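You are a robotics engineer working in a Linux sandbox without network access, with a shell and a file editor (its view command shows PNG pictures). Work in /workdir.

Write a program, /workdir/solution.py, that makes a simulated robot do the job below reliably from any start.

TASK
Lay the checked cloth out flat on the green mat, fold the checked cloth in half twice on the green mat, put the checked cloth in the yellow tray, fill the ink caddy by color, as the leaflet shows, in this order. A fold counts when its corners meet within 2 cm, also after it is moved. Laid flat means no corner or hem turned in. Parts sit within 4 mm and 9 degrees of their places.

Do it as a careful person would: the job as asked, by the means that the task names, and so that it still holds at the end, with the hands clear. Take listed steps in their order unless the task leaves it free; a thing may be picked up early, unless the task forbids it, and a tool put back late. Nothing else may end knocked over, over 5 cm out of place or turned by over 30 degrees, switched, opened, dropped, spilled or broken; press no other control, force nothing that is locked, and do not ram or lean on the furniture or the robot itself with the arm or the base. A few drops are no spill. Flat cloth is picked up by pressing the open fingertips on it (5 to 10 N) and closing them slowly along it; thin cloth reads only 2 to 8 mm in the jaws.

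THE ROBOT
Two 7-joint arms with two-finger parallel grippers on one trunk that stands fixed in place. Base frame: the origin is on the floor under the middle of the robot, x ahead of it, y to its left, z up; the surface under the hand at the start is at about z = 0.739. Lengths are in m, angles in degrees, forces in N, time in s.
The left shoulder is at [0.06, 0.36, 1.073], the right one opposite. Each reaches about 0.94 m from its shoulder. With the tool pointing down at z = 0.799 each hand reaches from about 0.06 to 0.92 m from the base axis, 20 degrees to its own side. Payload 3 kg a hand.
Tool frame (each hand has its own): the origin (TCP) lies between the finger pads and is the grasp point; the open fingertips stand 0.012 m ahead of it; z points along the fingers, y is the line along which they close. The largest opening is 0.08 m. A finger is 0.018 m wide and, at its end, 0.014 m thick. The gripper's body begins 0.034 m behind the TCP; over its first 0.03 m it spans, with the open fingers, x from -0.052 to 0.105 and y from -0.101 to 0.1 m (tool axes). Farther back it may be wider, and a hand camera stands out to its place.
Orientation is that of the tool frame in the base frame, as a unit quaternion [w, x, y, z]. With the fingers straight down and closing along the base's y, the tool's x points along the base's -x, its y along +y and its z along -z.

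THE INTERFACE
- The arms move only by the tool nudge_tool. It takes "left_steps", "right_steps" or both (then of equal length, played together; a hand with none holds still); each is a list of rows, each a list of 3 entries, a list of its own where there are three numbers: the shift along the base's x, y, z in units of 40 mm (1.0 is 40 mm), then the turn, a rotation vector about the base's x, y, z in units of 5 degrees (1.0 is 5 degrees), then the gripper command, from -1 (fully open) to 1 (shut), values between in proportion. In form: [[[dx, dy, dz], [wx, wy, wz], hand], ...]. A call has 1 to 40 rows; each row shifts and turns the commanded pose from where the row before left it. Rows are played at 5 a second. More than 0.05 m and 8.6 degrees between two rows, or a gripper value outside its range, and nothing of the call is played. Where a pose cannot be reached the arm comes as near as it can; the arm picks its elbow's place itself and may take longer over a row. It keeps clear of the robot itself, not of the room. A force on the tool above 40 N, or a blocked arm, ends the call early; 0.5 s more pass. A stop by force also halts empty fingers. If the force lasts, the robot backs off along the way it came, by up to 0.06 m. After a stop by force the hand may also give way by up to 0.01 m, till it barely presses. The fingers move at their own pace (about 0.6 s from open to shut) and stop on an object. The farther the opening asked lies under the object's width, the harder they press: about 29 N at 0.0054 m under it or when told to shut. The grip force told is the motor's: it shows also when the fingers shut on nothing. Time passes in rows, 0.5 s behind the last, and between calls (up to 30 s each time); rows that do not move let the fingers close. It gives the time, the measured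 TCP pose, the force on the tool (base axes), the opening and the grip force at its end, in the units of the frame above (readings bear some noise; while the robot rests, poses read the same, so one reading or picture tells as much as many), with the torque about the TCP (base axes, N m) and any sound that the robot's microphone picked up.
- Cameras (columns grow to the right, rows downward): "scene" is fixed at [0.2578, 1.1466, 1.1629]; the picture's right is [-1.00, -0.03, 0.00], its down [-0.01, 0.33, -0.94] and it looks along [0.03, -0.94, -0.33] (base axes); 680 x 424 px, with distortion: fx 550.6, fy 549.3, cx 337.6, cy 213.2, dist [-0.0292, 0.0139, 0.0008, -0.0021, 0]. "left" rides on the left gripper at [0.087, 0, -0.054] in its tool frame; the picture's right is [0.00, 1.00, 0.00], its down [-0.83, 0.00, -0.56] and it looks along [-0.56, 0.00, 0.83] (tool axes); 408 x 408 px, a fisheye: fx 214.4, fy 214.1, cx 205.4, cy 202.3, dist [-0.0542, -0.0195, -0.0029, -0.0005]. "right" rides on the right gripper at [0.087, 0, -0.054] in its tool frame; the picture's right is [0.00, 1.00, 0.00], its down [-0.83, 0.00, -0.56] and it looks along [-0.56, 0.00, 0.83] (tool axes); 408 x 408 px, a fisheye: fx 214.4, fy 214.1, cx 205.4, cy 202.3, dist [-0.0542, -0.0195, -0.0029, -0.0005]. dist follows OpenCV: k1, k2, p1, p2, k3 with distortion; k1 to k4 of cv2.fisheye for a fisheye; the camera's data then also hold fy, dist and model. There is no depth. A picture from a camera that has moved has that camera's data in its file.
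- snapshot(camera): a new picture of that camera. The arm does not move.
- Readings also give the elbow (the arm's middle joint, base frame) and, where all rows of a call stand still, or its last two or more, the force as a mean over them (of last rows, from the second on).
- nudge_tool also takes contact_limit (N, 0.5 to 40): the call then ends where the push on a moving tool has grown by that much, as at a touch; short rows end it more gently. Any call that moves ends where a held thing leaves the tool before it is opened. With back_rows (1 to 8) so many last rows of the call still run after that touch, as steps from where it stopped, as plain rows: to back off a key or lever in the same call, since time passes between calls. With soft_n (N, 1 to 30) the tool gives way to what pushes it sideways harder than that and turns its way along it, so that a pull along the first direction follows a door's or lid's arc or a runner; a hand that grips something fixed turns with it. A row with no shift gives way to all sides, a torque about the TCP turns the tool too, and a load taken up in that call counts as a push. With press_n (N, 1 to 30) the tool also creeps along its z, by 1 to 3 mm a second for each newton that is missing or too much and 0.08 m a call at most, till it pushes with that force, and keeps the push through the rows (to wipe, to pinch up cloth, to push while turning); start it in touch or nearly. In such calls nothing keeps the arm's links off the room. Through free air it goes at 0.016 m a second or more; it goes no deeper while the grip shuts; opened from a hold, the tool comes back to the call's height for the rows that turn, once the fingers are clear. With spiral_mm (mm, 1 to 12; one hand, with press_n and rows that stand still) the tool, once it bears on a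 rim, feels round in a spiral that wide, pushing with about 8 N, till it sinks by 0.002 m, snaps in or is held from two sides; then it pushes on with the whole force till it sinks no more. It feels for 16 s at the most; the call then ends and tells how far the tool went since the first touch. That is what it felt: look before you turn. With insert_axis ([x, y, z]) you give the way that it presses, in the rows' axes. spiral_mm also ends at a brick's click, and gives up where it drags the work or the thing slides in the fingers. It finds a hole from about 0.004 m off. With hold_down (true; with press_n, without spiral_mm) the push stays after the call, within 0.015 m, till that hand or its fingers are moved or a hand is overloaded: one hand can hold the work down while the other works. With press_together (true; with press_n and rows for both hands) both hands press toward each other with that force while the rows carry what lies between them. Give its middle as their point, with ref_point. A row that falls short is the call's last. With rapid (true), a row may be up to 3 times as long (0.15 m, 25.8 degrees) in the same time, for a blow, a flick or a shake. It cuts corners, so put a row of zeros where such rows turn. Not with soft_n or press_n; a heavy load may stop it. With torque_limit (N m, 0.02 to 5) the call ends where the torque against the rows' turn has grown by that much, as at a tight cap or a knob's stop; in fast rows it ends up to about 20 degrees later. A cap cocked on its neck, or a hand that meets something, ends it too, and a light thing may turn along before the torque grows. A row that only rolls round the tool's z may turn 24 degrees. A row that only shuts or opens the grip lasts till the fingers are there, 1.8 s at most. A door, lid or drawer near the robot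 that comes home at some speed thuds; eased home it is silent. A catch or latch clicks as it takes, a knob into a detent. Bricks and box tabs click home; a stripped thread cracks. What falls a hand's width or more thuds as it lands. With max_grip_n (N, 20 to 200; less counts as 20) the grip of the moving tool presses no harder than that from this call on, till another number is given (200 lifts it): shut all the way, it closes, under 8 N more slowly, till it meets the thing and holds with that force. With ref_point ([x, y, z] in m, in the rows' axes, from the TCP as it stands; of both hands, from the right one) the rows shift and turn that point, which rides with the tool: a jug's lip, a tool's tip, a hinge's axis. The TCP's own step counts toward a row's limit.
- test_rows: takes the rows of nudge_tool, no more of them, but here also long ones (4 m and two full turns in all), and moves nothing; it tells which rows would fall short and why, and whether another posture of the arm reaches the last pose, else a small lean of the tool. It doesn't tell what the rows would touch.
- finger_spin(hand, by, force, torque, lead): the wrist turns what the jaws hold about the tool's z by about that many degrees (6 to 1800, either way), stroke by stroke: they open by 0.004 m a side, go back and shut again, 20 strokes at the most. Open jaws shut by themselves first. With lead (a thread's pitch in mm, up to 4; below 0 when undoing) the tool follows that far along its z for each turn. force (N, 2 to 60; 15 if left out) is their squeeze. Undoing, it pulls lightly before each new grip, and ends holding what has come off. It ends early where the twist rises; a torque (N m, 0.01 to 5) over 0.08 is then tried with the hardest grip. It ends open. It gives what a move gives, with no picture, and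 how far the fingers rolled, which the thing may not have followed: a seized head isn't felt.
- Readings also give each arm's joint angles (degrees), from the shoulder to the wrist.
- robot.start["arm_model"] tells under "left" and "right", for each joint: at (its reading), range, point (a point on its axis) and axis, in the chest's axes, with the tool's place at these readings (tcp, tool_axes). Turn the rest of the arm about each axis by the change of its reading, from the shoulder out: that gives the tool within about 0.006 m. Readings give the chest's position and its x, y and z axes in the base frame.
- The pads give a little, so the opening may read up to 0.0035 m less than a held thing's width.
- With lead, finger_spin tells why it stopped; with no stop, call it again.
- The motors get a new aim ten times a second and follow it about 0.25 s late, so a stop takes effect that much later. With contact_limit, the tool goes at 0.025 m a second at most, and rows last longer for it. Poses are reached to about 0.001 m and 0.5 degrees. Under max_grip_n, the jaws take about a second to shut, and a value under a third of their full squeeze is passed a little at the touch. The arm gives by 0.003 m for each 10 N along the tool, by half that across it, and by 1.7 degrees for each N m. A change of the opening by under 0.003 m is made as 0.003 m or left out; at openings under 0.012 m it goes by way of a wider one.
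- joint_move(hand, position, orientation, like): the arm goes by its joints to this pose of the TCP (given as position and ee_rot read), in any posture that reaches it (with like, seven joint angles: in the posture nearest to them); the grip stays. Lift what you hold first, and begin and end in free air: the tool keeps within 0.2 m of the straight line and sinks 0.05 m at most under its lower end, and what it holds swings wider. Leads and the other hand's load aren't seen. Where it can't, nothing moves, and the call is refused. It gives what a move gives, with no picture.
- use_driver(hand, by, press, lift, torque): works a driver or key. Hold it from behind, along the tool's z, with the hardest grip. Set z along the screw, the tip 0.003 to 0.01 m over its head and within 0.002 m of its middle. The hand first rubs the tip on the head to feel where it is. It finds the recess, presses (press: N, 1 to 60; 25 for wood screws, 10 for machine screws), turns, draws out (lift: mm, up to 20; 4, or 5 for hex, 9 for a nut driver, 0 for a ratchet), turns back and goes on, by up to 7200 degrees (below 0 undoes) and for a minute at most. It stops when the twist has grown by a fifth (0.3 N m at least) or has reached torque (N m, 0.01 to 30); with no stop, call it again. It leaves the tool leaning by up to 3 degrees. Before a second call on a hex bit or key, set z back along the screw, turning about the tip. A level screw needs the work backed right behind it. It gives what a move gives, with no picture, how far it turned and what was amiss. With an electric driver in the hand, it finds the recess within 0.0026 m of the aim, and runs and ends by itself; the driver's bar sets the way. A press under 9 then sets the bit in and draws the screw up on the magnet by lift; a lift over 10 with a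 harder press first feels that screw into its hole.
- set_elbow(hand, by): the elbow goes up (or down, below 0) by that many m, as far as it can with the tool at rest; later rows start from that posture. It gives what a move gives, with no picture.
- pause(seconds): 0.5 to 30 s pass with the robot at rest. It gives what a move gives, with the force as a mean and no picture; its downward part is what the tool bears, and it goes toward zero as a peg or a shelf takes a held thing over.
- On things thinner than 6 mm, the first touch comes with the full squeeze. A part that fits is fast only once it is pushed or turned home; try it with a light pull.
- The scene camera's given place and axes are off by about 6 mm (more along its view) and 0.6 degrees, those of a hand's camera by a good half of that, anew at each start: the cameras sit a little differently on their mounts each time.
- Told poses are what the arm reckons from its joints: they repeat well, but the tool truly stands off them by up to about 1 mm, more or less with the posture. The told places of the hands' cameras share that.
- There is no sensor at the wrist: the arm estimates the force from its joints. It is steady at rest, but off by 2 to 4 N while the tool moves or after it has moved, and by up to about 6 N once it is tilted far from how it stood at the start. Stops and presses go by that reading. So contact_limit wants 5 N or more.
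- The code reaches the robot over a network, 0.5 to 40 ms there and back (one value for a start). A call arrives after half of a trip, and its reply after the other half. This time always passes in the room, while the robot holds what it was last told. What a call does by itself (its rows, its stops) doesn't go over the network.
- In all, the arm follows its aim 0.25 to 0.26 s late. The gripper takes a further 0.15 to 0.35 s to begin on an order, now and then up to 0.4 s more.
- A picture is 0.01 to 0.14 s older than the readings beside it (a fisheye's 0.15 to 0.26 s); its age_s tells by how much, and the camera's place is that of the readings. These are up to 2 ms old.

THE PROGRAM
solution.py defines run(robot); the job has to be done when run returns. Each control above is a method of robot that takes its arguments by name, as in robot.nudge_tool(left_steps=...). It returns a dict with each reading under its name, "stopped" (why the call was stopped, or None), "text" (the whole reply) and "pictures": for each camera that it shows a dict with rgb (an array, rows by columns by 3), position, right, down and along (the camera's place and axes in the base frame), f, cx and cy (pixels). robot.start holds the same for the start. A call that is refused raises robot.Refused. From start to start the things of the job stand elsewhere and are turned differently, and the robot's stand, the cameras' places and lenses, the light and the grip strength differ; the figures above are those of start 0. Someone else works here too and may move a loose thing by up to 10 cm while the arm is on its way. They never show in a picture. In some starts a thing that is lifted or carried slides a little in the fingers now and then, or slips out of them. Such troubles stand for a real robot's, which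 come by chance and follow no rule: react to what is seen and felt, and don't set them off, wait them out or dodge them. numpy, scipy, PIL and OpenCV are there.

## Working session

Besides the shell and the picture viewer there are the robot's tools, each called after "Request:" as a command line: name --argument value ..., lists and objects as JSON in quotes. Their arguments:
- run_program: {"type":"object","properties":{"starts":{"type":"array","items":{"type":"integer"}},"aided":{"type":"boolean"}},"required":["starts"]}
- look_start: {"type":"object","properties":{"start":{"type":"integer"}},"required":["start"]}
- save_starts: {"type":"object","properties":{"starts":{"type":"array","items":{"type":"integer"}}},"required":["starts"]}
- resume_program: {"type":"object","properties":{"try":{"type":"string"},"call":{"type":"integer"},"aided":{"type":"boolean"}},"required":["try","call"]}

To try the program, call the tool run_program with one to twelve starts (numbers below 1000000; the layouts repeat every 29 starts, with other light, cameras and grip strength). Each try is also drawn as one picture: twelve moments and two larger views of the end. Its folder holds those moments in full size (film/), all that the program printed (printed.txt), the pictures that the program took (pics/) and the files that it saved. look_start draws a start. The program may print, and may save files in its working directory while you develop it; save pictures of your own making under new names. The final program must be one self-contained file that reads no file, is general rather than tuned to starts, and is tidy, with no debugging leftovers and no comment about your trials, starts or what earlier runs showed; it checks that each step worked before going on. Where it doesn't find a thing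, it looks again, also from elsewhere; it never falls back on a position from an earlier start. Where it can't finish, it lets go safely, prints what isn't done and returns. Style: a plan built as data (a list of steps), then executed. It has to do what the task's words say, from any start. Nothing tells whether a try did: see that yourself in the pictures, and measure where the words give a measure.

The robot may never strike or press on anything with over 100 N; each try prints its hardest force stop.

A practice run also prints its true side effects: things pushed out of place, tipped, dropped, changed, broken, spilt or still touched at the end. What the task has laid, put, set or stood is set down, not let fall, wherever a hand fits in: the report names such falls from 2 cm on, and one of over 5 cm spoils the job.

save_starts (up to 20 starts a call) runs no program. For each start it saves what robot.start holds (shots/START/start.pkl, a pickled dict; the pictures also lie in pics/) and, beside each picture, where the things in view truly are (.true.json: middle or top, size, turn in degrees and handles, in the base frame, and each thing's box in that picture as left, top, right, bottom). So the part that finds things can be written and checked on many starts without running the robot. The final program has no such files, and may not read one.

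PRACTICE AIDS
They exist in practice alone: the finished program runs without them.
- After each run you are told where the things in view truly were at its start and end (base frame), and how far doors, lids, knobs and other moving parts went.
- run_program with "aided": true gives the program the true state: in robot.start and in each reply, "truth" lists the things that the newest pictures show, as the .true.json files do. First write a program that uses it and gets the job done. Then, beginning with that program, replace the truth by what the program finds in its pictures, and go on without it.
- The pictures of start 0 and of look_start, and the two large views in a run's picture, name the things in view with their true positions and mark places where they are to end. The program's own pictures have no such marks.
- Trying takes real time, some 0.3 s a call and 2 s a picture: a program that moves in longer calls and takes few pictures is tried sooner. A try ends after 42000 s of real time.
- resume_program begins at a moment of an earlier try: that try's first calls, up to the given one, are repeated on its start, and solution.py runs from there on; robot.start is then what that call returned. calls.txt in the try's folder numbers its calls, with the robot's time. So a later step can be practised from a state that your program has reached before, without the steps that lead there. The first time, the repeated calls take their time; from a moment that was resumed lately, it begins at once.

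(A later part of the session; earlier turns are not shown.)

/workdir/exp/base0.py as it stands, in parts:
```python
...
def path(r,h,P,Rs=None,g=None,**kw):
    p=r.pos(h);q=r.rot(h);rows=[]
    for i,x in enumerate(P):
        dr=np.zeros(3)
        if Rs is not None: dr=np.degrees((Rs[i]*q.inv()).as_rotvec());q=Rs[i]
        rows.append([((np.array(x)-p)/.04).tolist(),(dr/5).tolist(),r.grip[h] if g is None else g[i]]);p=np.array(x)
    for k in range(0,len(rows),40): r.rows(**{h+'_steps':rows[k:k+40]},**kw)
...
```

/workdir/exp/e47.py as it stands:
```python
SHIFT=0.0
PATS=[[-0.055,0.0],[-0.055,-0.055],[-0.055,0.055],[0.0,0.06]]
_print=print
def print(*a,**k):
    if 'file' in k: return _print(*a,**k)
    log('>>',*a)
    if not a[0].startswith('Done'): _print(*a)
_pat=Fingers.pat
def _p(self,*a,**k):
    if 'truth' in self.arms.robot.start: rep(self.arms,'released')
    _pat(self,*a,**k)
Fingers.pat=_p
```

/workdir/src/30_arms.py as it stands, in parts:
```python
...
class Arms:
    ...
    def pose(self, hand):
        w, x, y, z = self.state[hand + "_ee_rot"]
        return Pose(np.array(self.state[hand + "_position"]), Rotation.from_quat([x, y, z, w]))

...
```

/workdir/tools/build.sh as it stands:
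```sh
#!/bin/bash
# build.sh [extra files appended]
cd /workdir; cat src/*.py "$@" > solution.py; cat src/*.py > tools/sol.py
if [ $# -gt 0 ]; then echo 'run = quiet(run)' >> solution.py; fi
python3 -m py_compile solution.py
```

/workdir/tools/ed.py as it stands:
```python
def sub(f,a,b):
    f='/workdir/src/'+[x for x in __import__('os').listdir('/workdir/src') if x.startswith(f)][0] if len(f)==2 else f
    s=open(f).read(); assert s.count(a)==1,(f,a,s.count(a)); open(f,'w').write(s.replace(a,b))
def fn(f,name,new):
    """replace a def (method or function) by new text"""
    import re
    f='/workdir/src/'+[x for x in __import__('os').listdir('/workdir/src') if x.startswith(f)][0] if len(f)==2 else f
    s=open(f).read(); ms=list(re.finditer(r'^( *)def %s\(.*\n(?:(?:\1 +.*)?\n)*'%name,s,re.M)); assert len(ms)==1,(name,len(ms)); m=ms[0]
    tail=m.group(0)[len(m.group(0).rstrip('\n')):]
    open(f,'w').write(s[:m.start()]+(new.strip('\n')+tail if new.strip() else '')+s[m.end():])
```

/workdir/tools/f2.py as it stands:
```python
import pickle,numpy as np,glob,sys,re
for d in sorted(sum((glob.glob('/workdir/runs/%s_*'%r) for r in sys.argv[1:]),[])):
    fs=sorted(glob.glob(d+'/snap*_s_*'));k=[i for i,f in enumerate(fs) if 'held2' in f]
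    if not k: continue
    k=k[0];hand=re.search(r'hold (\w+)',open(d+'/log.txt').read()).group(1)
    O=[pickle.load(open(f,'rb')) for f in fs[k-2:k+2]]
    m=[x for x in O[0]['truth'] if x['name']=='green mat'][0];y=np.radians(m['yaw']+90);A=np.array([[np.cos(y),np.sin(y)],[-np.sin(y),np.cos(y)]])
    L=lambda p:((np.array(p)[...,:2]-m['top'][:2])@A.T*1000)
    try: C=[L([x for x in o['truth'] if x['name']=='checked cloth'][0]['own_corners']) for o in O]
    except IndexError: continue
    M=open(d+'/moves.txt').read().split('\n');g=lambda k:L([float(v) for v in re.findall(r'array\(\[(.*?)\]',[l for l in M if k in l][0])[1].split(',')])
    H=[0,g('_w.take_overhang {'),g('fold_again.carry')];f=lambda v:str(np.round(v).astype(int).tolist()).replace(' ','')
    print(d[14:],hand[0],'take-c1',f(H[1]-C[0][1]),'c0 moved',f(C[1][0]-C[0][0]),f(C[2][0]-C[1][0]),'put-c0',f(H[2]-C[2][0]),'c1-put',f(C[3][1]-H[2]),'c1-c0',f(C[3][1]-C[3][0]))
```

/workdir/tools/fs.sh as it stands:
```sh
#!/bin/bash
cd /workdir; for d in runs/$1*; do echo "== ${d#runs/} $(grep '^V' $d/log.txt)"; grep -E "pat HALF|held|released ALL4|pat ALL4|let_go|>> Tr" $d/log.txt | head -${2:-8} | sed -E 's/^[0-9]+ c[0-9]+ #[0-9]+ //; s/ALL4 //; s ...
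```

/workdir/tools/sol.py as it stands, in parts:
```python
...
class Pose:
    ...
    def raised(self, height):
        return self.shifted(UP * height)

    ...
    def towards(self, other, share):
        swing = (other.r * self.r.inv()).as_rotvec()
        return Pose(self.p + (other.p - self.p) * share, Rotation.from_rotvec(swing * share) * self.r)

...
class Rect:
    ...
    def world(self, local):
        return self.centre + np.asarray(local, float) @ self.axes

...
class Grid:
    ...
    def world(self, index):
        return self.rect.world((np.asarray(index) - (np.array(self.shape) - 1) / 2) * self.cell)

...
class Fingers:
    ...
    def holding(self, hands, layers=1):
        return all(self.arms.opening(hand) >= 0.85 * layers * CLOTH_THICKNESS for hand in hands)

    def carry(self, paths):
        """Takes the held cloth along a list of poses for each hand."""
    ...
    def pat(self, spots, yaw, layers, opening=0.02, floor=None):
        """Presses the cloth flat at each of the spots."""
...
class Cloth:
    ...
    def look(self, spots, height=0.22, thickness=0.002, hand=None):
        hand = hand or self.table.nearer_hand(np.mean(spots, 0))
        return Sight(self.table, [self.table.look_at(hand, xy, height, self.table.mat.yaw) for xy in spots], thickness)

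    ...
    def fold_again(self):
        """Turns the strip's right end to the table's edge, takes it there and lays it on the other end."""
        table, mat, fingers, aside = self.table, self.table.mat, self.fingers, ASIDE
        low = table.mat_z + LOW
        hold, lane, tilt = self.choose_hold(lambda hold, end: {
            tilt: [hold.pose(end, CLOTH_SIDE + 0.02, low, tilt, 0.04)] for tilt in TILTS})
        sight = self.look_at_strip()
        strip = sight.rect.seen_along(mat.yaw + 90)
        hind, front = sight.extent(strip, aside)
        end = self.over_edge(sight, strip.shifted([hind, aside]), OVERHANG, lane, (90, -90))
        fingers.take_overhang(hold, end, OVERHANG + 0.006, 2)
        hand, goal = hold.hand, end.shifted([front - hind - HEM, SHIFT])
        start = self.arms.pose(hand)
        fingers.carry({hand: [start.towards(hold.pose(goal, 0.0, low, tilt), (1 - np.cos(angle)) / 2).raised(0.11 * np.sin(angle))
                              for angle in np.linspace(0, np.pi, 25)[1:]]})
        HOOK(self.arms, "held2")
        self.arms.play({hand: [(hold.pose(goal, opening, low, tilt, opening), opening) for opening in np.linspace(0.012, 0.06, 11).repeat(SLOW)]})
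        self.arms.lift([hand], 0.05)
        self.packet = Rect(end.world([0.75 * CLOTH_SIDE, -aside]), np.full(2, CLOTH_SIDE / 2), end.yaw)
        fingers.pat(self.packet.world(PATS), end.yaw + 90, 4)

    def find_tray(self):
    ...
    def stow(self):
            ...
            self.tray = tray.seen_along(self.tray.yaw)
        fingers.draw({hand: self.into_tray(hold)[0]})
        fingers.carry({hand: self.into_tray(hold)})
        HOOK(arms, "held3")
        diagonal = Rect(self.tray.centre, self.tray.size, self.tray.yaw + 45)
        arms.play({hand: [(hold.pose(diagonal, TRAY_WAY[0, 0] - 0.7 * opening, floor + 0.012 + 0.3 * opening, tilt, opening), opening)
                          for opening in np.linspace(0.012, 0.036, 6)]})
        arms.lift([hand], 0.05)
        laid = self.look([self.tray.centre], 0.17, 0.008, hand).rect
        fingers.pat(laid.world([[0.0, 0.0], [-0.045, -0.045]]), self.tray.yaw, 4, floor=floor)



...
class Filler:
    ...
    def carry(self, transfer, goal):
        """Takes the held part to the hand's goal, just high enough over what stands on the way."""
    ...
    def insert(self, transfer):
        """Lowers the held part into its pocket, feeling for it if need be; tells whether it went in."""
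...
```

View /workdir/v/a.png

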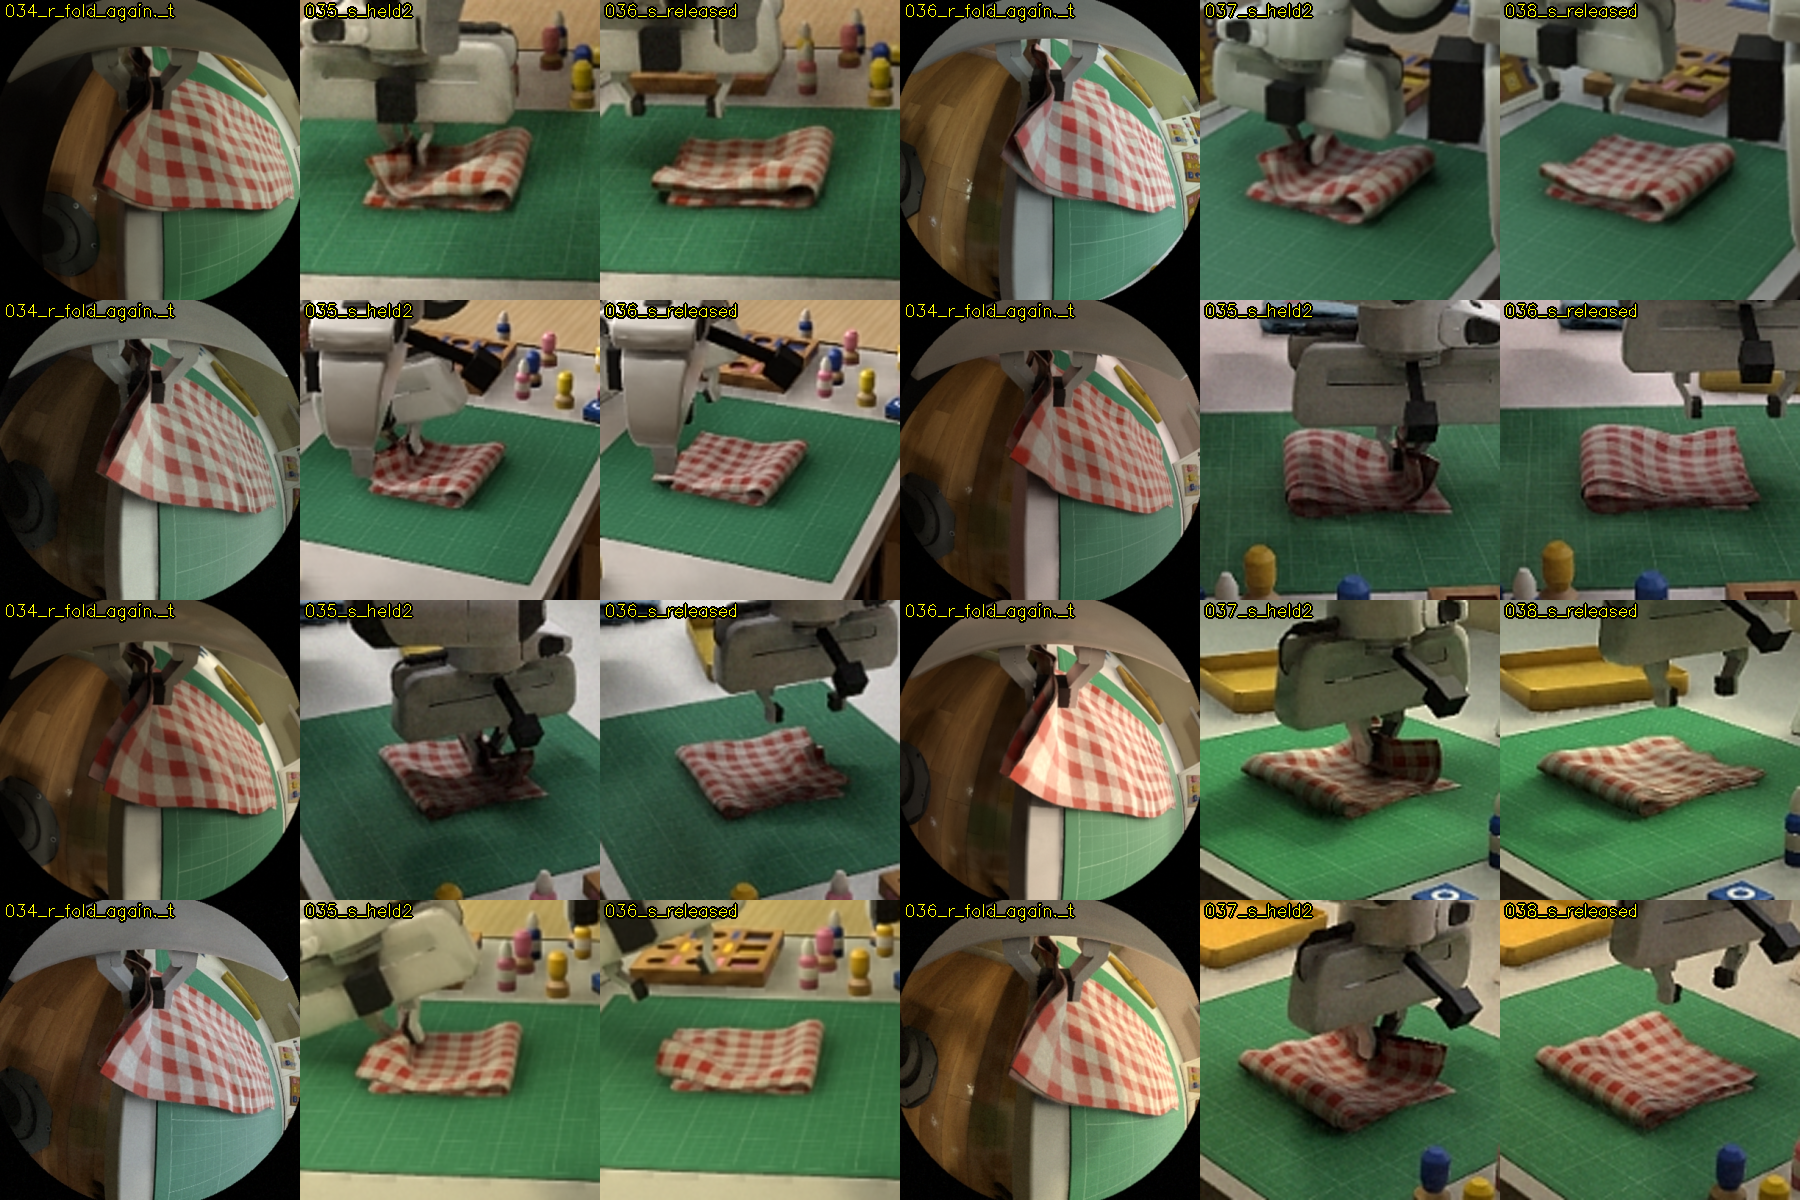

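```bash
cd /workdir && python3 - <<'E'
import sys; sys.path.insert(0,'tools')
from ed import *
sub('60','0.85 * layers','0.8 * layers')
sub('60','OVERHANG + 0.006, 2)','DEPTH, 2)')
sub('60','''        start = self.arms.pose(hand)
        fingers.carry({hand: [start.towards(hold.pose(goal, 0.0, low, tilt), (1 - np.cos(angle)) / 2).raised(0.11 * np.sin(angle))
                              for angle in np.linspace(0, np.pi, 25)[1:]]})
''','''        start, laid = self.arms.pose(hand), hold.pose(goal, 0.0, low, tilt)
        fingers.carry({hand: [start.towards(laid, share).raised(0.09 * np.sin(np.pi * share))
                              for share in np.sin(np.linspace(0.1, np.pi / 2, 28)) ** 2]})
''')
sub('60','''        fingers.pat(self.packet.world(PATS), end.yaw + 90, 4)
''','''        HOOK(self.arms, "released")
''')
sub('60','''        laid = self.look([self.tray.centre], 0.17, 0.008, hand).rect
        fingers.pat(laid.world([[0.0, 0.0], [-0.045, -0.045]]), self.tray.yaw, 4, floor=floor)
''','''        HOOK(arms, "released")
''')
E
cat > exp/e52.py <<'E'
BIAS={'left':0,'right':0.0};ASIDE=-0.005;SLOW=2
TILTS,LOW,DEPTH,HEM,SHIFT=(-34,-26,-18,-10,-2),0.027,0.021,0.043,-0.003
HOOK=rep
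_mp=make_plan
def make_plan(r):
    p=_mp(r)[:5]
    for s in p: s.attempts=1
    return p
E
tools/build.sh exp/dev.py exp/devc.py exp/e47.py exp/e52.py
```

```text
(no output)
```

Request:
run_program --starts '[1,3,8,10,21,0,7,12]' --aided true

```text
start 1: the program ran to its end; ended at 287 s after 176 calls; force stops 0; side effects: none; picture: runs/102_start1/film.png
truly, at the start (base frame, m): checked cloth middle [0.368, 0.483, 0.728], its own corners [[0.255, 0.632, 0.669], [0.271, 0.331, 0.674], [0.52, 0.344, 0.736], [0.498, 0.645, 0.734]], 88% lying open; green mat top [0.493, 0.154, 0.735], turned -87.0 degrees; yellow tray top [0.636, 0.489, 0.737], turned -98.0 degrees; pink ink cube middle [0.346, -0.169, 0.744], turned 147.0 degrees; pink dauber middle [0.404, -0.158, 0.759], turned 121.0 degrees; pink ink refill middle [0.467, -0.12, 0.763], turned -83.0 degrees; yellow ink cube middle [0.329, -0.251, 0.744], turned -7.0 degrees; yellow dauber middle [0.39, -0.102, 0.759], turned -155.0 degrees; yellow ink refill middle [0.459, -0.168, 0.763], turned -171.0 degrees; blue ink cube middle [0.455, -0.219, 0.744], turned 49.0 degrees; blue dauber middle [0.397, -0.262, 0.759], turned -72.0 degrees; blue ink refill middle [0.464, -0.279, 0.763], turned -136.0 degrees; yellow tray middle [0.636, 0.489, 0.747], turned -98.0 degrees; oak ink caddy middle [0.605, -0.166, 0.744], turned -87.0 degrees; folded blue baby t-shirt middle [0.462, 0.747, 0.762]
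truly, at the end (base frame, m): checked cloth middle [0.636, 0.489, 0.746], its own corners [[0.554, 0.425, 0.738], [0.56, 0.441, 0.744], [0.562, 0.436, 0.743], [0.559, 0.428, 0.74]], 23% lying open; green mat top [0.493, 0.154, 0.735], turned -87.0 degrees; yellow tray top [0.636, 0.489, 0.737], turned -98.0 degrees; pink ink cube middle [0.346, -0.169, 0.744], turned 147.0 degrees; pink dauber middle [0.404, -0.158, 0.759], turned 121.0 degrees; pink ink refill middle [0.467, -0.12, 0.763], turned -83.0 degrees; yellow ink cube middle [0.329, -0.251, 0.744], turned -7.0 degrees; yellow dauber middle [0.39, -0.102, 0.759], turned -155.0 degrees; yellow ink refill middle [0.459, -0.168, 0.763], turned -171.0 degrees; blue ink cube middle [0.455, -0.219, 0.744], turned 49.0 degrees; blue dauber middle [0.397, -0.262, 0.759], turned -72.0 degrees; blue ink refill middle [0.464, -0.279, 0.763], turned -136.0 degrees; yellow tray middle [0.636, 0.489, 0.747], turned -98.0 degrees; folded blue baby t-shirt middle [0.462, 0.747, 0.762]; folded blue baby t-shirt middle [0.457, 0.741, 0.743]; oak ink caddy middle [0.605, -0.166, 0.744], turned -87.0 degrees

start 3: the program ran to its end; ended at 313 s after 190 calls; force stops 0; side effects: none; picture: runs/102_start3/film.png
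truly, at the start (base frame, m): checked cloth middle [0.618, 0.273, 0.731], its own corners [[0.529, 0.449, 0.682], [0.5, 0.151, 0.663], [0.731, 0.099, 0.741], [0.784, 0.397, 0.738]], 86% lying open; green mat top [0.689, -0.094, 0.739], turned -97.0 degrees; yellow tray top [0.88, 0.222, 0.741], turned -109.0 degrees; pink ink cube middle [0.485, -0.4, 0.747], turned -158.0 degrees; pink dauber middle [0.611, -0.484, 0.763], turned 113.0 degrees; pink ink refill middle [0.617, -0.405, 0.767], turned 163.0 degrees; yellow ink cube middle [0.472, -0.463, 0.747], turned 125.0 degrees; yellow dauber middle [0.621, -0.361, 0.763], turned 176.0 degrees; yellow ink refill middle [0.545, -0.464, 0.767], turned 87.0 degrees; blue ink cube middle [0.533, -0.348, 0.747], turned -96.0 degrees; blue dauber middle [0.569, -0.409, 0.763], turned -173.0 degrees; blue ink refill middle [0.641, -0.309, 0.767], turned 3.0 degrees; yellow tray middle [0.88, 0.222, 0.751], turned -109.0 degrees; oak ink caddy middle [0.749, -0.428, 0.748], turned -97.0 degrees
truly, at the end (base frame, m): checked cloth middle [0.881, 0.223, 0.75], its own corners [[0.792, 0.176, 0.742], [0.794, 0.185, 0.748], [0.793, 0.181, 0.747], [0.799, 0.177, 0.744]], 25% lying open; green mat top [0.689, -0.094, 0.739], turned -97.0 degrees; yellow tray top [0.88, 0.222, 0.741], turned -109.0 degrees; pink ink cube middle [0.485, -0.4, 0.747], turned -158.0 degrees; pink dauber middle [0.611, -0.484, 0.763], turned 113.0 degrees; pink ink refill middle [0.617, -0.405, 0.767], turned 163.0 degrees; yellow ink cube middle [0.472, -0.463, 0.747], turned 125.0 degrees; yellow dauber middle [0.621, -0.361, 0.763], turned 176.0 degrees; yellow ink refill middle [0.545, -0.464, 0.767], turned 87.0 degrees; blue ink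 cube middle [0.533, -0.348, 0.747], turned -96.0 degrees; blue dauber middle [0.569, -0.409, 0.763], turned -173.0 degrees; blue ink refill middle [0.641, -0.309, 0.767], turned 3.0 degrees; yellow tray middle [0.88, 0.222, 0.751], turned -109.0 degrees; folded blue baby t-shirt middle [0.753, 0.497, 0.766]; folded blue baby t-shirt middle [0.747, 0.491, 0.746]

start 8: the program ran to its end; ended at 288 s after 177 calls; force stops 0; side effects: none; picture: runs/102_start8/film.png
truly, at the start (base frame, m): checked cloth middle [0.363, 0.378, 0.737], its own corners [[0.259, 0.538, 0.681], [0.272, 0.236, 0.667], [0.502, 0.226, 0.747], [0.503, 0.529, 0.745]], 84% lying open; green mat top [0.494, 0.043, 0.746], turned -88.0 degrees; yellow tray top [0.642, 0.406, 0.748], turned -98.0 degrees; pink ink cube middle [0.347, -0.26, 0.755], turned -90.0 degrees; pink dauber middle [0.471, -0.352, 0.77], turned -20.0 degrees; pink ink refill middle [0.468, -0.221, 0.774], turned -158.0 degrees; yellow ink cube middle [0.337, -0.377, 0.755], turned -72.0 degrees; yellow dauber middle [0.403, -0.217, 0.77], turned -149.0 degrees; yellow ink refill middle [0.386, -0.36, 0.774], turned -98.0 degrees; blue ink cube middle [0.346, -0.193, 0.755], turned -11.0 degrees; blue dauber middle [0.47, -0.271, 0.77], turned -74.0 degrees; blue ink refill middle [0.56, -0.392, 0.774], turned -82.0 degrees; oak ink caddy middle [0.603, -0.278, 0.755], turned -88.0 degrees; ink caddy leaflet middle [0.85, -0.051, 0.877], turned -99.0 degrees; yellow tray middle [0.642, 0.406, 0.758], turned -98.0 degrees
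truly, at the end (base frame, m): checked cloth middle [0.645, 0.407, 0.756], its own corners [[0.563, 0.342, 0.749], [0.562, 0.357, 0.756], [0.563, 0.354, 0.755], [0.574, 0.342, 0.752]], 26% lying open; green mat top [0.494, 0.043, 0.746], turned -88.0 degrees; yellow tray top [0.642, 0.406, 0.748], turned -98.0 degrees; pink ink cube middle [0.347, -0.26, 0.755], turned -90.0 degrees; pink dauber middle [0.471, -0.352, 0.77], turned -20.0 degrees; pink ink refill middle [0.468, -0.221, 0.774], turned -158.0 degrees; yellow ink cube middle [0.337, -0.377, 0.755], turned -72.0 degrees; yellow dauber middle [0.403, -0.217, 0.77], turned -149.0 degrees; yellow ink refill middle [0.386, -0.36, 0.774], turned -98.0 degrees; blue ink cube middle [0.346, -0.193, 0.755], turned -11.0 degrees; blue dauber middle [0.47, -0.271, 0.77], turned -74.0 degrees; blue ink refill middle [0.56, -0.392, 0.774], turned -82.0 degrees; yellow tray middle [0.642, 0.406, 0.758], turned -98.0 degrees; folded blue baby t-shirt middle [0.467, 0.636, 0.773]; oak ink caddy middle [0.603, -0.278, 0.755], turned -88.0 degrees; folded blue baby t-shirt middle [0.462, 0.63, 0.754]

start 10: the program ran to its end; ended at 297 s after 177 calls; force stops 0; side effects: none; picture: runs/102_start10/film.png
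truly, at the start (base frame, m): checked cloth middle [0.359, 0.494, 0.74], its own corners [[0.254, 0.656, 0.688], [0.271, 0.356, 0.664], [0.497, 0.34, 0.751], [0.5, 0.643, 0.749]], 84% lying open; green mat top [0.503, 0.151, 0.75], turned -86.0 degrees; yellow tray top [0.648, 0.495, 0.752], turned -95.0 degrees; pink ink cube middle [0.348, -0.173, 0.758], turned 76.0 degrees; pink dauber middle [0.486, -0.238, 0.774], turned -99.0 degrees; pink ink refill middle [0.493, -0.184, 0.778], turned -78.0 degrees; yellow ink cube middle [0.368, -0.25, 0.758], turned -133.0 degrees; yellow dauber middle [0.421, -0.089, 0.774], turned 131.0 degrees; yellow ink refill middle [0.409, -0.186, 0.778], turned -143.0 degrees; blue ink cube middle [0.36, -0.088, 0.758], turned -47.0 degrees; blue dauber middle [0.486, -0.133, 0.774], turned -53.0 degrees; blue ink refill middle [0.404, -0.142, 0.778], turned -93.0 degrees; oak ink caddy middle [0.623, -0.166, 0.759], turned -86.0 degrees; ink caddy leaflet middle [0.842, 0.033, 0.881], turned -80.0 degrees; yellow tray middle [0.648, 0.495, 0.762], turned -95.0 degrees
truly, at the end (base frame, m): checked cloth middle [0.651, 0.498, 0.758], its own corners [[0.574, 0.428, 0.753], [0.573, 0.439, 0.761], [0.579, 0.434, 0.76], [0.584, 0.432, 0.755]], 27% lying open; green mat top [0.503, 0.151, 0.75], turned -86.0 degrees; yellow tray top [0.648, 0.495, 0.752], turned -95.0 degrees; pink ink cube middle [0.348, -0.173, 0.758], turned 76.0 degrees; pink dauber middle [0.486, -0.238, 0.774], turned -99.0 degrees; pink ink refill middle [0.493, -0.184, 0.778], turned -78.0 degrees; yellow ink cube middle [0.368, -0.25, 0.758], turned -133.0 degrees; yellow dauber middle [0.421, -0.089, 0.774], turned 131.0 degrees; yellow ink refill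 middle [0.409, -0.186, 0.778], turned -143.0 degrees; blue ink cube middle [0.36, -0.088, 0.758], turned -47.0 degrees; blue dauber middle [0.486, -0.133, 0.774], turned -53.0 degrees; blue ink refill middle [0.404, -0.142, 0.778], turned -93.0 degrees; yellow tray middle [0.648, 0.495, 0.762], turned -95.0 degrees; folded blue baby t-shirt middle [0.456, 0.744, 0.777]; folded blue baby t-shirt middle [0.451, 0.737, 0.757]; oak ink caddy middle [0.623, -0.166, 0.759], turned -86.0 degrees

start 21: the program ran to its end; ended at 307 s after 189 calls; force stops 0; side effects: none; picture: runs/102_start21/film.png
truly, at the start (base frame, m): checked cloth middle [0.543, 0.29, 0.733], its own corners [[0.421, 0.447, 0.688], [0.453, 0.148, 0.663], [0.688, 0.141, 0.741], [0.682, 0.444, 0.739]], 86% lying open; green mat top [0.689, -0.038, 0.74], turned -84.0 degrees; yellow tray top [0.803, 0.347, 0.742], turned -79.0 degrees; pink ink cube middle [0.617, -0.372, 0.749], turned 69.0 degrees; pink dauber middle [0.617, -0.454, 0.764], turned -104.0 degrees; pink ink refill middle [0.689, -0.276, 0.768], turned 115.0 degrees; yellow ink cube middle [0.558, -0.44, 0.749], turned 121.0 degrees; yellow dauber middle [0.616, -0.315, 0.764], turned -88.0 degrees; yellow ink refill middle [0.688, -0.375, 0.768], turned -133.0 degrees; blue ink cube middle [0.547, -0.345, 0.749], turned 36.0 degrees; blue dauber middle [0.618, -0.265, 0.764], turned 33.0 degrees; blue ink refill middle [0.699, -0.437, 0.768], turned -38.0 degrees; oak ink caddy middle [0.817, -0.351, 0.749], turned -84.0 degrees
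truly, at the end (base frame, m): checked cloth middle [0.802, 0.35, 0.749], its own corners [[0.753, 0.261, 0.743], [0.748, 0.269, 0.751], [0.75, 0.267, 0.75], [0.76, 0.266, 0.745]], 27% lying open; green mat top [0.689, -0.038, 0.74], turned -84.0 degrees; yellow tray top [0.803, 0.347, 0.742], turned -79.0 degrees; pink ink cube middle [0.617, -0.372, 0.749], turned 69.0 degrees; pink dauber middle [0.617, -0.454, 0.764], turned -104.0 degrees; pink ink refill middle [0.689, -0.276, 0.768], turned 115.0 degrees; yellow ink cube middle [0.558, -0.44, 0.749], turned 121.0 degrees; yellow dauber middle [0.616, -0.315, 0.764], turned -88.0 degrees; yellow ink refill middle [0.688, -0.375, 0.768], turned -133.0 degrees; blue ink cube middle [0.547, -0.345, 0.749], turned 36.0 degrees; blue dauber middle [0.618, -0.265, 0.764], turned 33.0 degrees; blue ink refill middle [0.699, -0.437, 0.768], turned -38.0 degrees; yellow tray middle [0.803, 0.347, 0.752], turned -79.0 degrees; folded blue baby t-shirt middle [0.625, 0.554, 0.767]; folded blue baby t-shirt middle [0.62, 0.547, 0.748]

start 0: the program ran to its end; ended at 343 s after 199 calls; force stops 0; side effects: none; picture: runs/102_start0/film.png
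truly, at the start (base frame, m): checked cloth middle [0.328, 0.424, 0.734], its own corners [[0.221, 0.569, 0.667], [0.217, 0.268, 0.691], [0.48, 0.283, 0.742], [0.459, 0.585, 0.74]], 89% lying open; green mat top [0.433, 0.11, 0.741], turned -91.0 degrees; yellow tray top [0.581, 0.479, 0.743], turned -79.0 degrees; pink ink cube middle [0.265, -0.217, 0.75], turned -97.0 degrees; pink dauber middle [0.362, -0.264, 0.765], turned -29.0 degrees; pink ink refill middle [0.402, -0.15, 0.769], turned -87.0 degrees; yellow ink cube middle [0.3, -0.275, 0.75], turned 171.0 degrees; yellow dauber middle [0.316, -0.115, 0.765], turned -15.0 degrees; yellow ink refill middle [0.414, -0.245, 0.769], turned -78.0 degrees; blue ink cube middle [0.259, -0.155, 0.75], turned 32.0 degrees; blue dauber middle [0.318, -0.182, 0.765], turned -92.0 degrees; blue ink refill middle [0.356, -0.317, 0.769], turned -41.0 degrees; ink caddy leaflet middle [0.772, -0.036, 0.872], turned -104.0 degrees; oak ink caddy middle [0.526, -0.216, 0.75], turned -91.0 degrees; yellow tray middle [0.581, 0.479, 0.753], turned -79.0 degrees
truly, at the end (base frame, m): checked cloth middle [0.581, 0.479, 0.75], its own corners [[0.526, 0.4, 0.745], [0.52, 0.405, 0.753], [0.525, 0.405, 0.751], [0.536, 0.393, 0.748]], 26% lying open; green mat top [0.433, 0.11, 0.741], turned -91.0 degrees; yellow tray top [0.581, 0.479, 0.743], turned -79.0 degrees; pink ink cube middle [0.265, -0.217, 0.75], turned -97.0 degrees; pink dauber middle [0.362, -0.264, 0.765], turned -29.0 degrees; pink ink refill middle [0.402, -0.15, 0.769], turned -87.0 degrees; yellow ink cube middle [0.3, -0.275, 0.75], turned 171.0 degrees; yellow dauber middle [0.316, -0.115, 0.765], turned -15.0 degrees; yellow ink refill middle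 [0.414, -0.245, 0.769], turned -78.0 degrees; blue ink cube middle [0.259, -0.155, 0.75], turned 32.0 degrees; blue dauber middle [0.318, -0.182, 0.765], turned -92.0 degrees; blue ink refill middle [0.356, -0.317, 0.769], turned -41.0 degrees; yellow tray middle [0.581, 0.479, 0.753], turned -79.0 degrees; folded blue baby t-shirt middle [0.438, 0.704, 0.768]; folded blue baby t-shirt middle [0.432, 0.698, 0.749]; oak ink caddy middle [0.526, -0.216, 0.75], turned -91.0 degrees

start 7: the program ran to its end; ended at 317 s after 192 calls; force stops 0; side effects: none; picture: runs/102_start7/film.png
truly, at the start (base frame, m): checked cloth middle [0.627, 0.322, 0.735], its own corners [[0.534, 0.498, 0.689], [0.515, 0.198, 0.665], [0.743, 0.151, 0.744], [0.79, 0.45, 0.742]], 86% lying open; green mat top [0.715, -0.021, 0.743], turned -94.0 degrees; yellow tray top [0.883, 0.296, 0.745], turned -95.0 degrees; pink ink cube middle [0.62, -0.446, 0.752], turned -3.0 degrees; pink dauber middle [0.556, -0.293, 0.767], turned -155.0 degrees; pink ink refill middle [0.558, -0.361, 0.771], turned -154.0 degrees; yellow ink cube middle [0.538, -0.417, 0.752], turned -50.0 degrees; yellow dauber middle [0.646, -0.24, 0.767], turned 27.0 degrees; yellow ink refill middle [0.625, -0.372, 0.771], turned -96.0 degrees; blue ink cube middle [0.67, -0.396, 0.752], turned -172.0 degrees; blue dauber middle [0.661, -0.32, 0.767], turned 61.0 degrees; blue ink refill middle [0.673, -0.448, 0.771], turned -91.0 degrees; oak ink caddy middle [0.787, -0.352, 0.752], turned -94.0 degrees
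truly, at the end (base frame, m): checked cloth middle [0.886, 0.295, 0.752], its own corners [[0.807, 0.224, 0.746], [0.809, 0.241, 0.755], [0.812, 0.235, 0.754], [0.818, 0.224, 0.748]], 25% lying open; green mat top [0.715, -0.021, 0.743], turned -94.0 degrees; yellow tray top [0.883, 0.296, 0.745], turned -95.0 degrees; pink ink cube middle [0.62, -0.446, 0.752], turned -3.0 degrees; pink dauber middle [0.556, -0.293, 0.767], turned -155.0 degrees; pink ink refill middle [0.558, -0.361, 0.771], turned -154.0 degrees; yellow ink cube middle [0.538, -0.417, 0.752], turned -50.0 degrees; yellow dauber middle [0.646, -0.24, 0.767], turned 27.0 degrees; yellow ink refill middle [0.625, -0.372, 0.771], turned -96.0 degrees; blue ink cube middle [0.67, -0.396, 0.752], turned -172.0 degrees; blue dauber middle [0.661, -0.32, 0.767], turned 61.0 degrees; blue ink refill middle [0.673, -0.448, 0.771], turned -91.0 degrees; yellow tray middle [0.883, 0.296, 0.755], turned -95.0 degrees; folded blue baby t-shirt middle [0.756, 0.572, 0.77]; folded blue baby t-shirt middle [0.75, 0.566, 0.751]

start 12: the program ran to its end; ended at 283 s after 174 calls; force stops 0; side effects: none; picture: runs/102_start12/film.png
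truly, at the start (base frame, m): checked cloth middle [0.441, 0.434, 0.738], its own corners [[0.344, 0.607, 0.689], [0.335, 0.307, 0.666], [0.561, 0.266, 0.747], [0.599, 0.566, 0.745]], 85% lying open; green mat top [0.54, 0.103, 0.746], turned -93.0 degrees; yellow tray top [0.745, 0.434, 0.748], turned -125.0 degrees; pink ink cube middle [0.365, -0.214, 0.755], turned -98.0 degrees; pink dauber middle [0.48, -0.213, 0.77], turned -18.0 degrees; pink ink refill middle [0.495, -0.146, 0.774], turned 96.0 degrees; yellow ink cube middle [0.341, -0.272, 0.755], turned -107.0 degrees; yellow dauber middle [0.435, -0.129, 0.77], turned -92.0 degrees; yellow ink refill middle [0.409, -0.271, 0.774], turned 94.0 degrees; blue ink cube middle [0.375, -0.139, 0.755], turned 29.0 degrees; blue dauber middle [0.415, -0.318, 0.77], turned 17.0 degrees; blue ink refill middle [0.471, -0.264, 0.774], turned -155.0 degrees; oak ink caddy middle [0.622, -0.226, 0.755], turned -93.0 degrees; ink caddy leaflet middle [0.878, 0.006, 0.877], turned -106.0 degrees; yellow tray middle [0.745, 0.434, 0.758], turned -125.0 degrees; folded blue baby t-shirt middle [0.564, 0.697, 0.773]
truly, at the end (base frame, m): checked cloth middle [0.746, 0.432, 0.756], its own corners [[0.646, 0.416, 0.749], [0.654, 0.421, 0.755], [0.654, 0.418, 0.753], [0.652, 0.415, 0.751]], 24% lying open; green mat top [0.54, 0.103, 0.746], turned -93.0 degrees; yellow tray top [0.745, 0.434, 0.748], turned -125.0 degrees; pink ink cube middle [0.365, -0.214, 0.755], turned -98.0 degrees; pink dauber middle [0.48, -0.213, 0.77], turned -18.0 degrees; pink ink refill middle [0.495, -0.146, 0.774], turned 96.0 degrees; yellow ink cube middle [0.341, -0.272, 0.755], turned -107.0 degrees; yellow dauber middle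 [0.435, -0.129, 0.77], turned -92.0 degrees; yellow ink refill middle [0.409, -0.271, 0.774], turned 94.0 degrees; blue ink cube middle [0.375, -0.139, 0.755], turned 29.0 degrees; blue dauber middle [0.415, -0.318, 0.77], turned 17.0 degrees; blue ink refill middle [0.471, -0.264, 0.774], turned -155.0 degrees; yellow tray middle [0.745, 0.434, 0.758], turned -125.0 degrees; folded blue baby t-shirt middle [0.564, 0.697, 0.773]; folded blue baby t-shirt middle [0.559, 0.691, 0.754]; oak ink caddy middle [0.622, -0.226, 0.755], turned -93.0 degrees
```

```bash
cd /workdir && tools/fs.sh 102 | grep -v let_go; python3 tools/f2.py 102; grep -h -m1 " hold " runs/102*/log.txt | paste -sd' '
```

```text
== 102_start0 
pat HALF [[11,3,-2],[-2,-3,-1]] top 13
held2 50 [[1,-1,-1],[31,9,-38],[30,-5,-40]] x504 top 48
released 18 [[3,2,-1],[14,10,-6],[13,-4,-8]] x504 top 29
held3 19 [[1,-3,-5],[10,-15,-6],[6,-8,-11]] x618 top 54
released 21 [[5,-1,-2],[13,-15,-5],[5,-6,-8]] x593 top 30
== 102_start1 
pat HALF [[9,4,-2],[-3,-5,-1]] top 12
held2 52 [[6,-1,-11],[23,0,-42],[27,-8,-44]] x573 top 48
released 18 [[3,2,-2],[10,-1,-5],[14,-9,-7]] x573 top 31
held3 10 [[3,-4,-2],[4,-8,2],[0,-8,4]] x513 top 50
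released 18 [[3,-5,-1],[1,-13,-4],[-4,-17,-6]] x489 top 31
== 102_start10 
pat HALF [[10,3,-2],[3,2,-1]] top 12
held2 42 [[3,3,0],[22,10,-32],[25,-1,-34]] x585 top 47
released 13 [[4,6,0],[5,11,-5],[8,0,-7]] x585 top 30
held3 15 [[5,-5,-3],[10,-7,-9],[5,-8,-3]] x558 top 49
released 14 [[6,-4,-1],[12,-6,-6],[2,-11,-8]] x535 top 31
== 102_start12 
pat HALF [[8,3,-2],[-4,-5,-2]] top 10
held2 49 [[8,-1,-15],[21,2,-39],[25,-6,-41]] x606 top 47
released 13 [[3,2,-3],[5,1,-5],[9,-7,-7]] x606 top 27
held3 8 [[2,-3,-2],[4,-6,-3],[1,-5,-2]] x314 top 50
released 11 [[2,-2,-2],[2,-6,-4],[-4,-9,-6]] x291 top 28
== 102_start21 
pat HALF [[8,4,-2],[-1,-2,-1]] top 12
held2 60 [[3,-2,-2],[31,5,-47],[34,-5,-49]] x754 top 56
released 10 [[4,1,-1],[1,8,-5],[4,-1,-7]] x754 top 27
held3 11 [[1,-3,-1],[5,-4,-9],[1,-3,-6]] x810 top 49
released 14 [[2,-2,-1],[11,-5,-6],[3,-9,-8]] x789 top 29
== 102_start3 
pat HALF [[9,3,-2],[-1,-4,-1]] top 13
held2 66 [[13,-2,-8],[37,4,-50],[41,-4,-52]] x771 top 54
released 10 [[3,1,-1],[4,7,-4],[7,-2,-6]] x770 top 27
held3 13 [[-1,-7,-1],[5,-10,-7],[1,-10,-5]] x712 top 51
released 11 [[0,-4,-1],[7,-6,-4],[1,-9,-6]] x692 top 28
== 102_start7 
pat HALF [[9,3,-2],[2,0,-2]] top 12
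held2 54 [[3,1,2],[33,6,-39],[35,-4,-41]] x790 top 53
released 19 [[6,3,-1],[14,8,-6],[17,-2,-8]] x790 top 29
held3 18 [[5,-7,-1],[11,-14,-3],[6,-14,3]] x810 top 51
released 20 [[4,-6,-1],[10,-16,-7],[-1,-17,-9]] x784 top 30
== 102_start8 
pat HALF [[8,3,-2],[-2,-2,-1]] top 14
held2 51 [[5,-1,-7],[25,9,-41],[28,1,-43]] x570 top 47
released 17 [[3,1,-1],[11,12,-5],[14,4,-7]] x570 top 29
held3 19 [[2,-3,-2],[13,-12,-7],[9,-12,-4]] x536 top 52
released 20 [[1,-3,-1],[14,-13,-4],[3,-15,-7]] x510 top 26
102_start0 r take-c1 [11,68] c0 moved [-9,-1] [0,0] put-c0 [-36,71] c1-put [23,-68] c1-c0 [-13,4]
102_start1 l take-c1 [10,65] c0 moved [-7,-1] [0,0] put-c0 [-40,71] c1-put [26,-63] c1-c0 [-14,9]
102_start10 l take-c1 [12,73] c0 moved [-8,-1] [0,0] put-c0 [-36,72] c1-put [28,-73] c1-c0 [-8,0]
102_start12 l take-c1 [12,65] c0 moved [-7,0] [0,0] put-c0 [-37,70] c1-put [28,-63] c1-c0 [-9,7]
102_start21 r take-c1 [10,68] c0 moved [-8,0] [0,0] put-c0 [-43,71] c1-put [39,-69] c1-c0 [-4,1]
102_start3 r take-c1 [14,68] c0 moved [-4,-1] [1,1] put-c0 [-47,69] c1-put [39,-68] c1-c0 [-7,2]
102_start7 r take-c1 [9,70] c0 moved [-9,-2] [0,0] put-c0 [-42,73] c1-put [24,-71] c1-c0 [-17,2]
102_start8 l take-c1 [12,69] c0 moved [-7,-1] [0,0] put-c0 [-36,67] c1-put [21,-71] c1-c0 [-14,-4]
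   hold right 90 0 0.00 -34    hold left -90 0 -0.09 -34    hold left -90 0 -0.09 -34    hold left -90 0 -0.06 -34    hold right 90 0 -0.03 -2    hold right 90 0 -0.03 -10    hold right 90 0 -0.06 -2    hold left -90 0 0.00 -34
```

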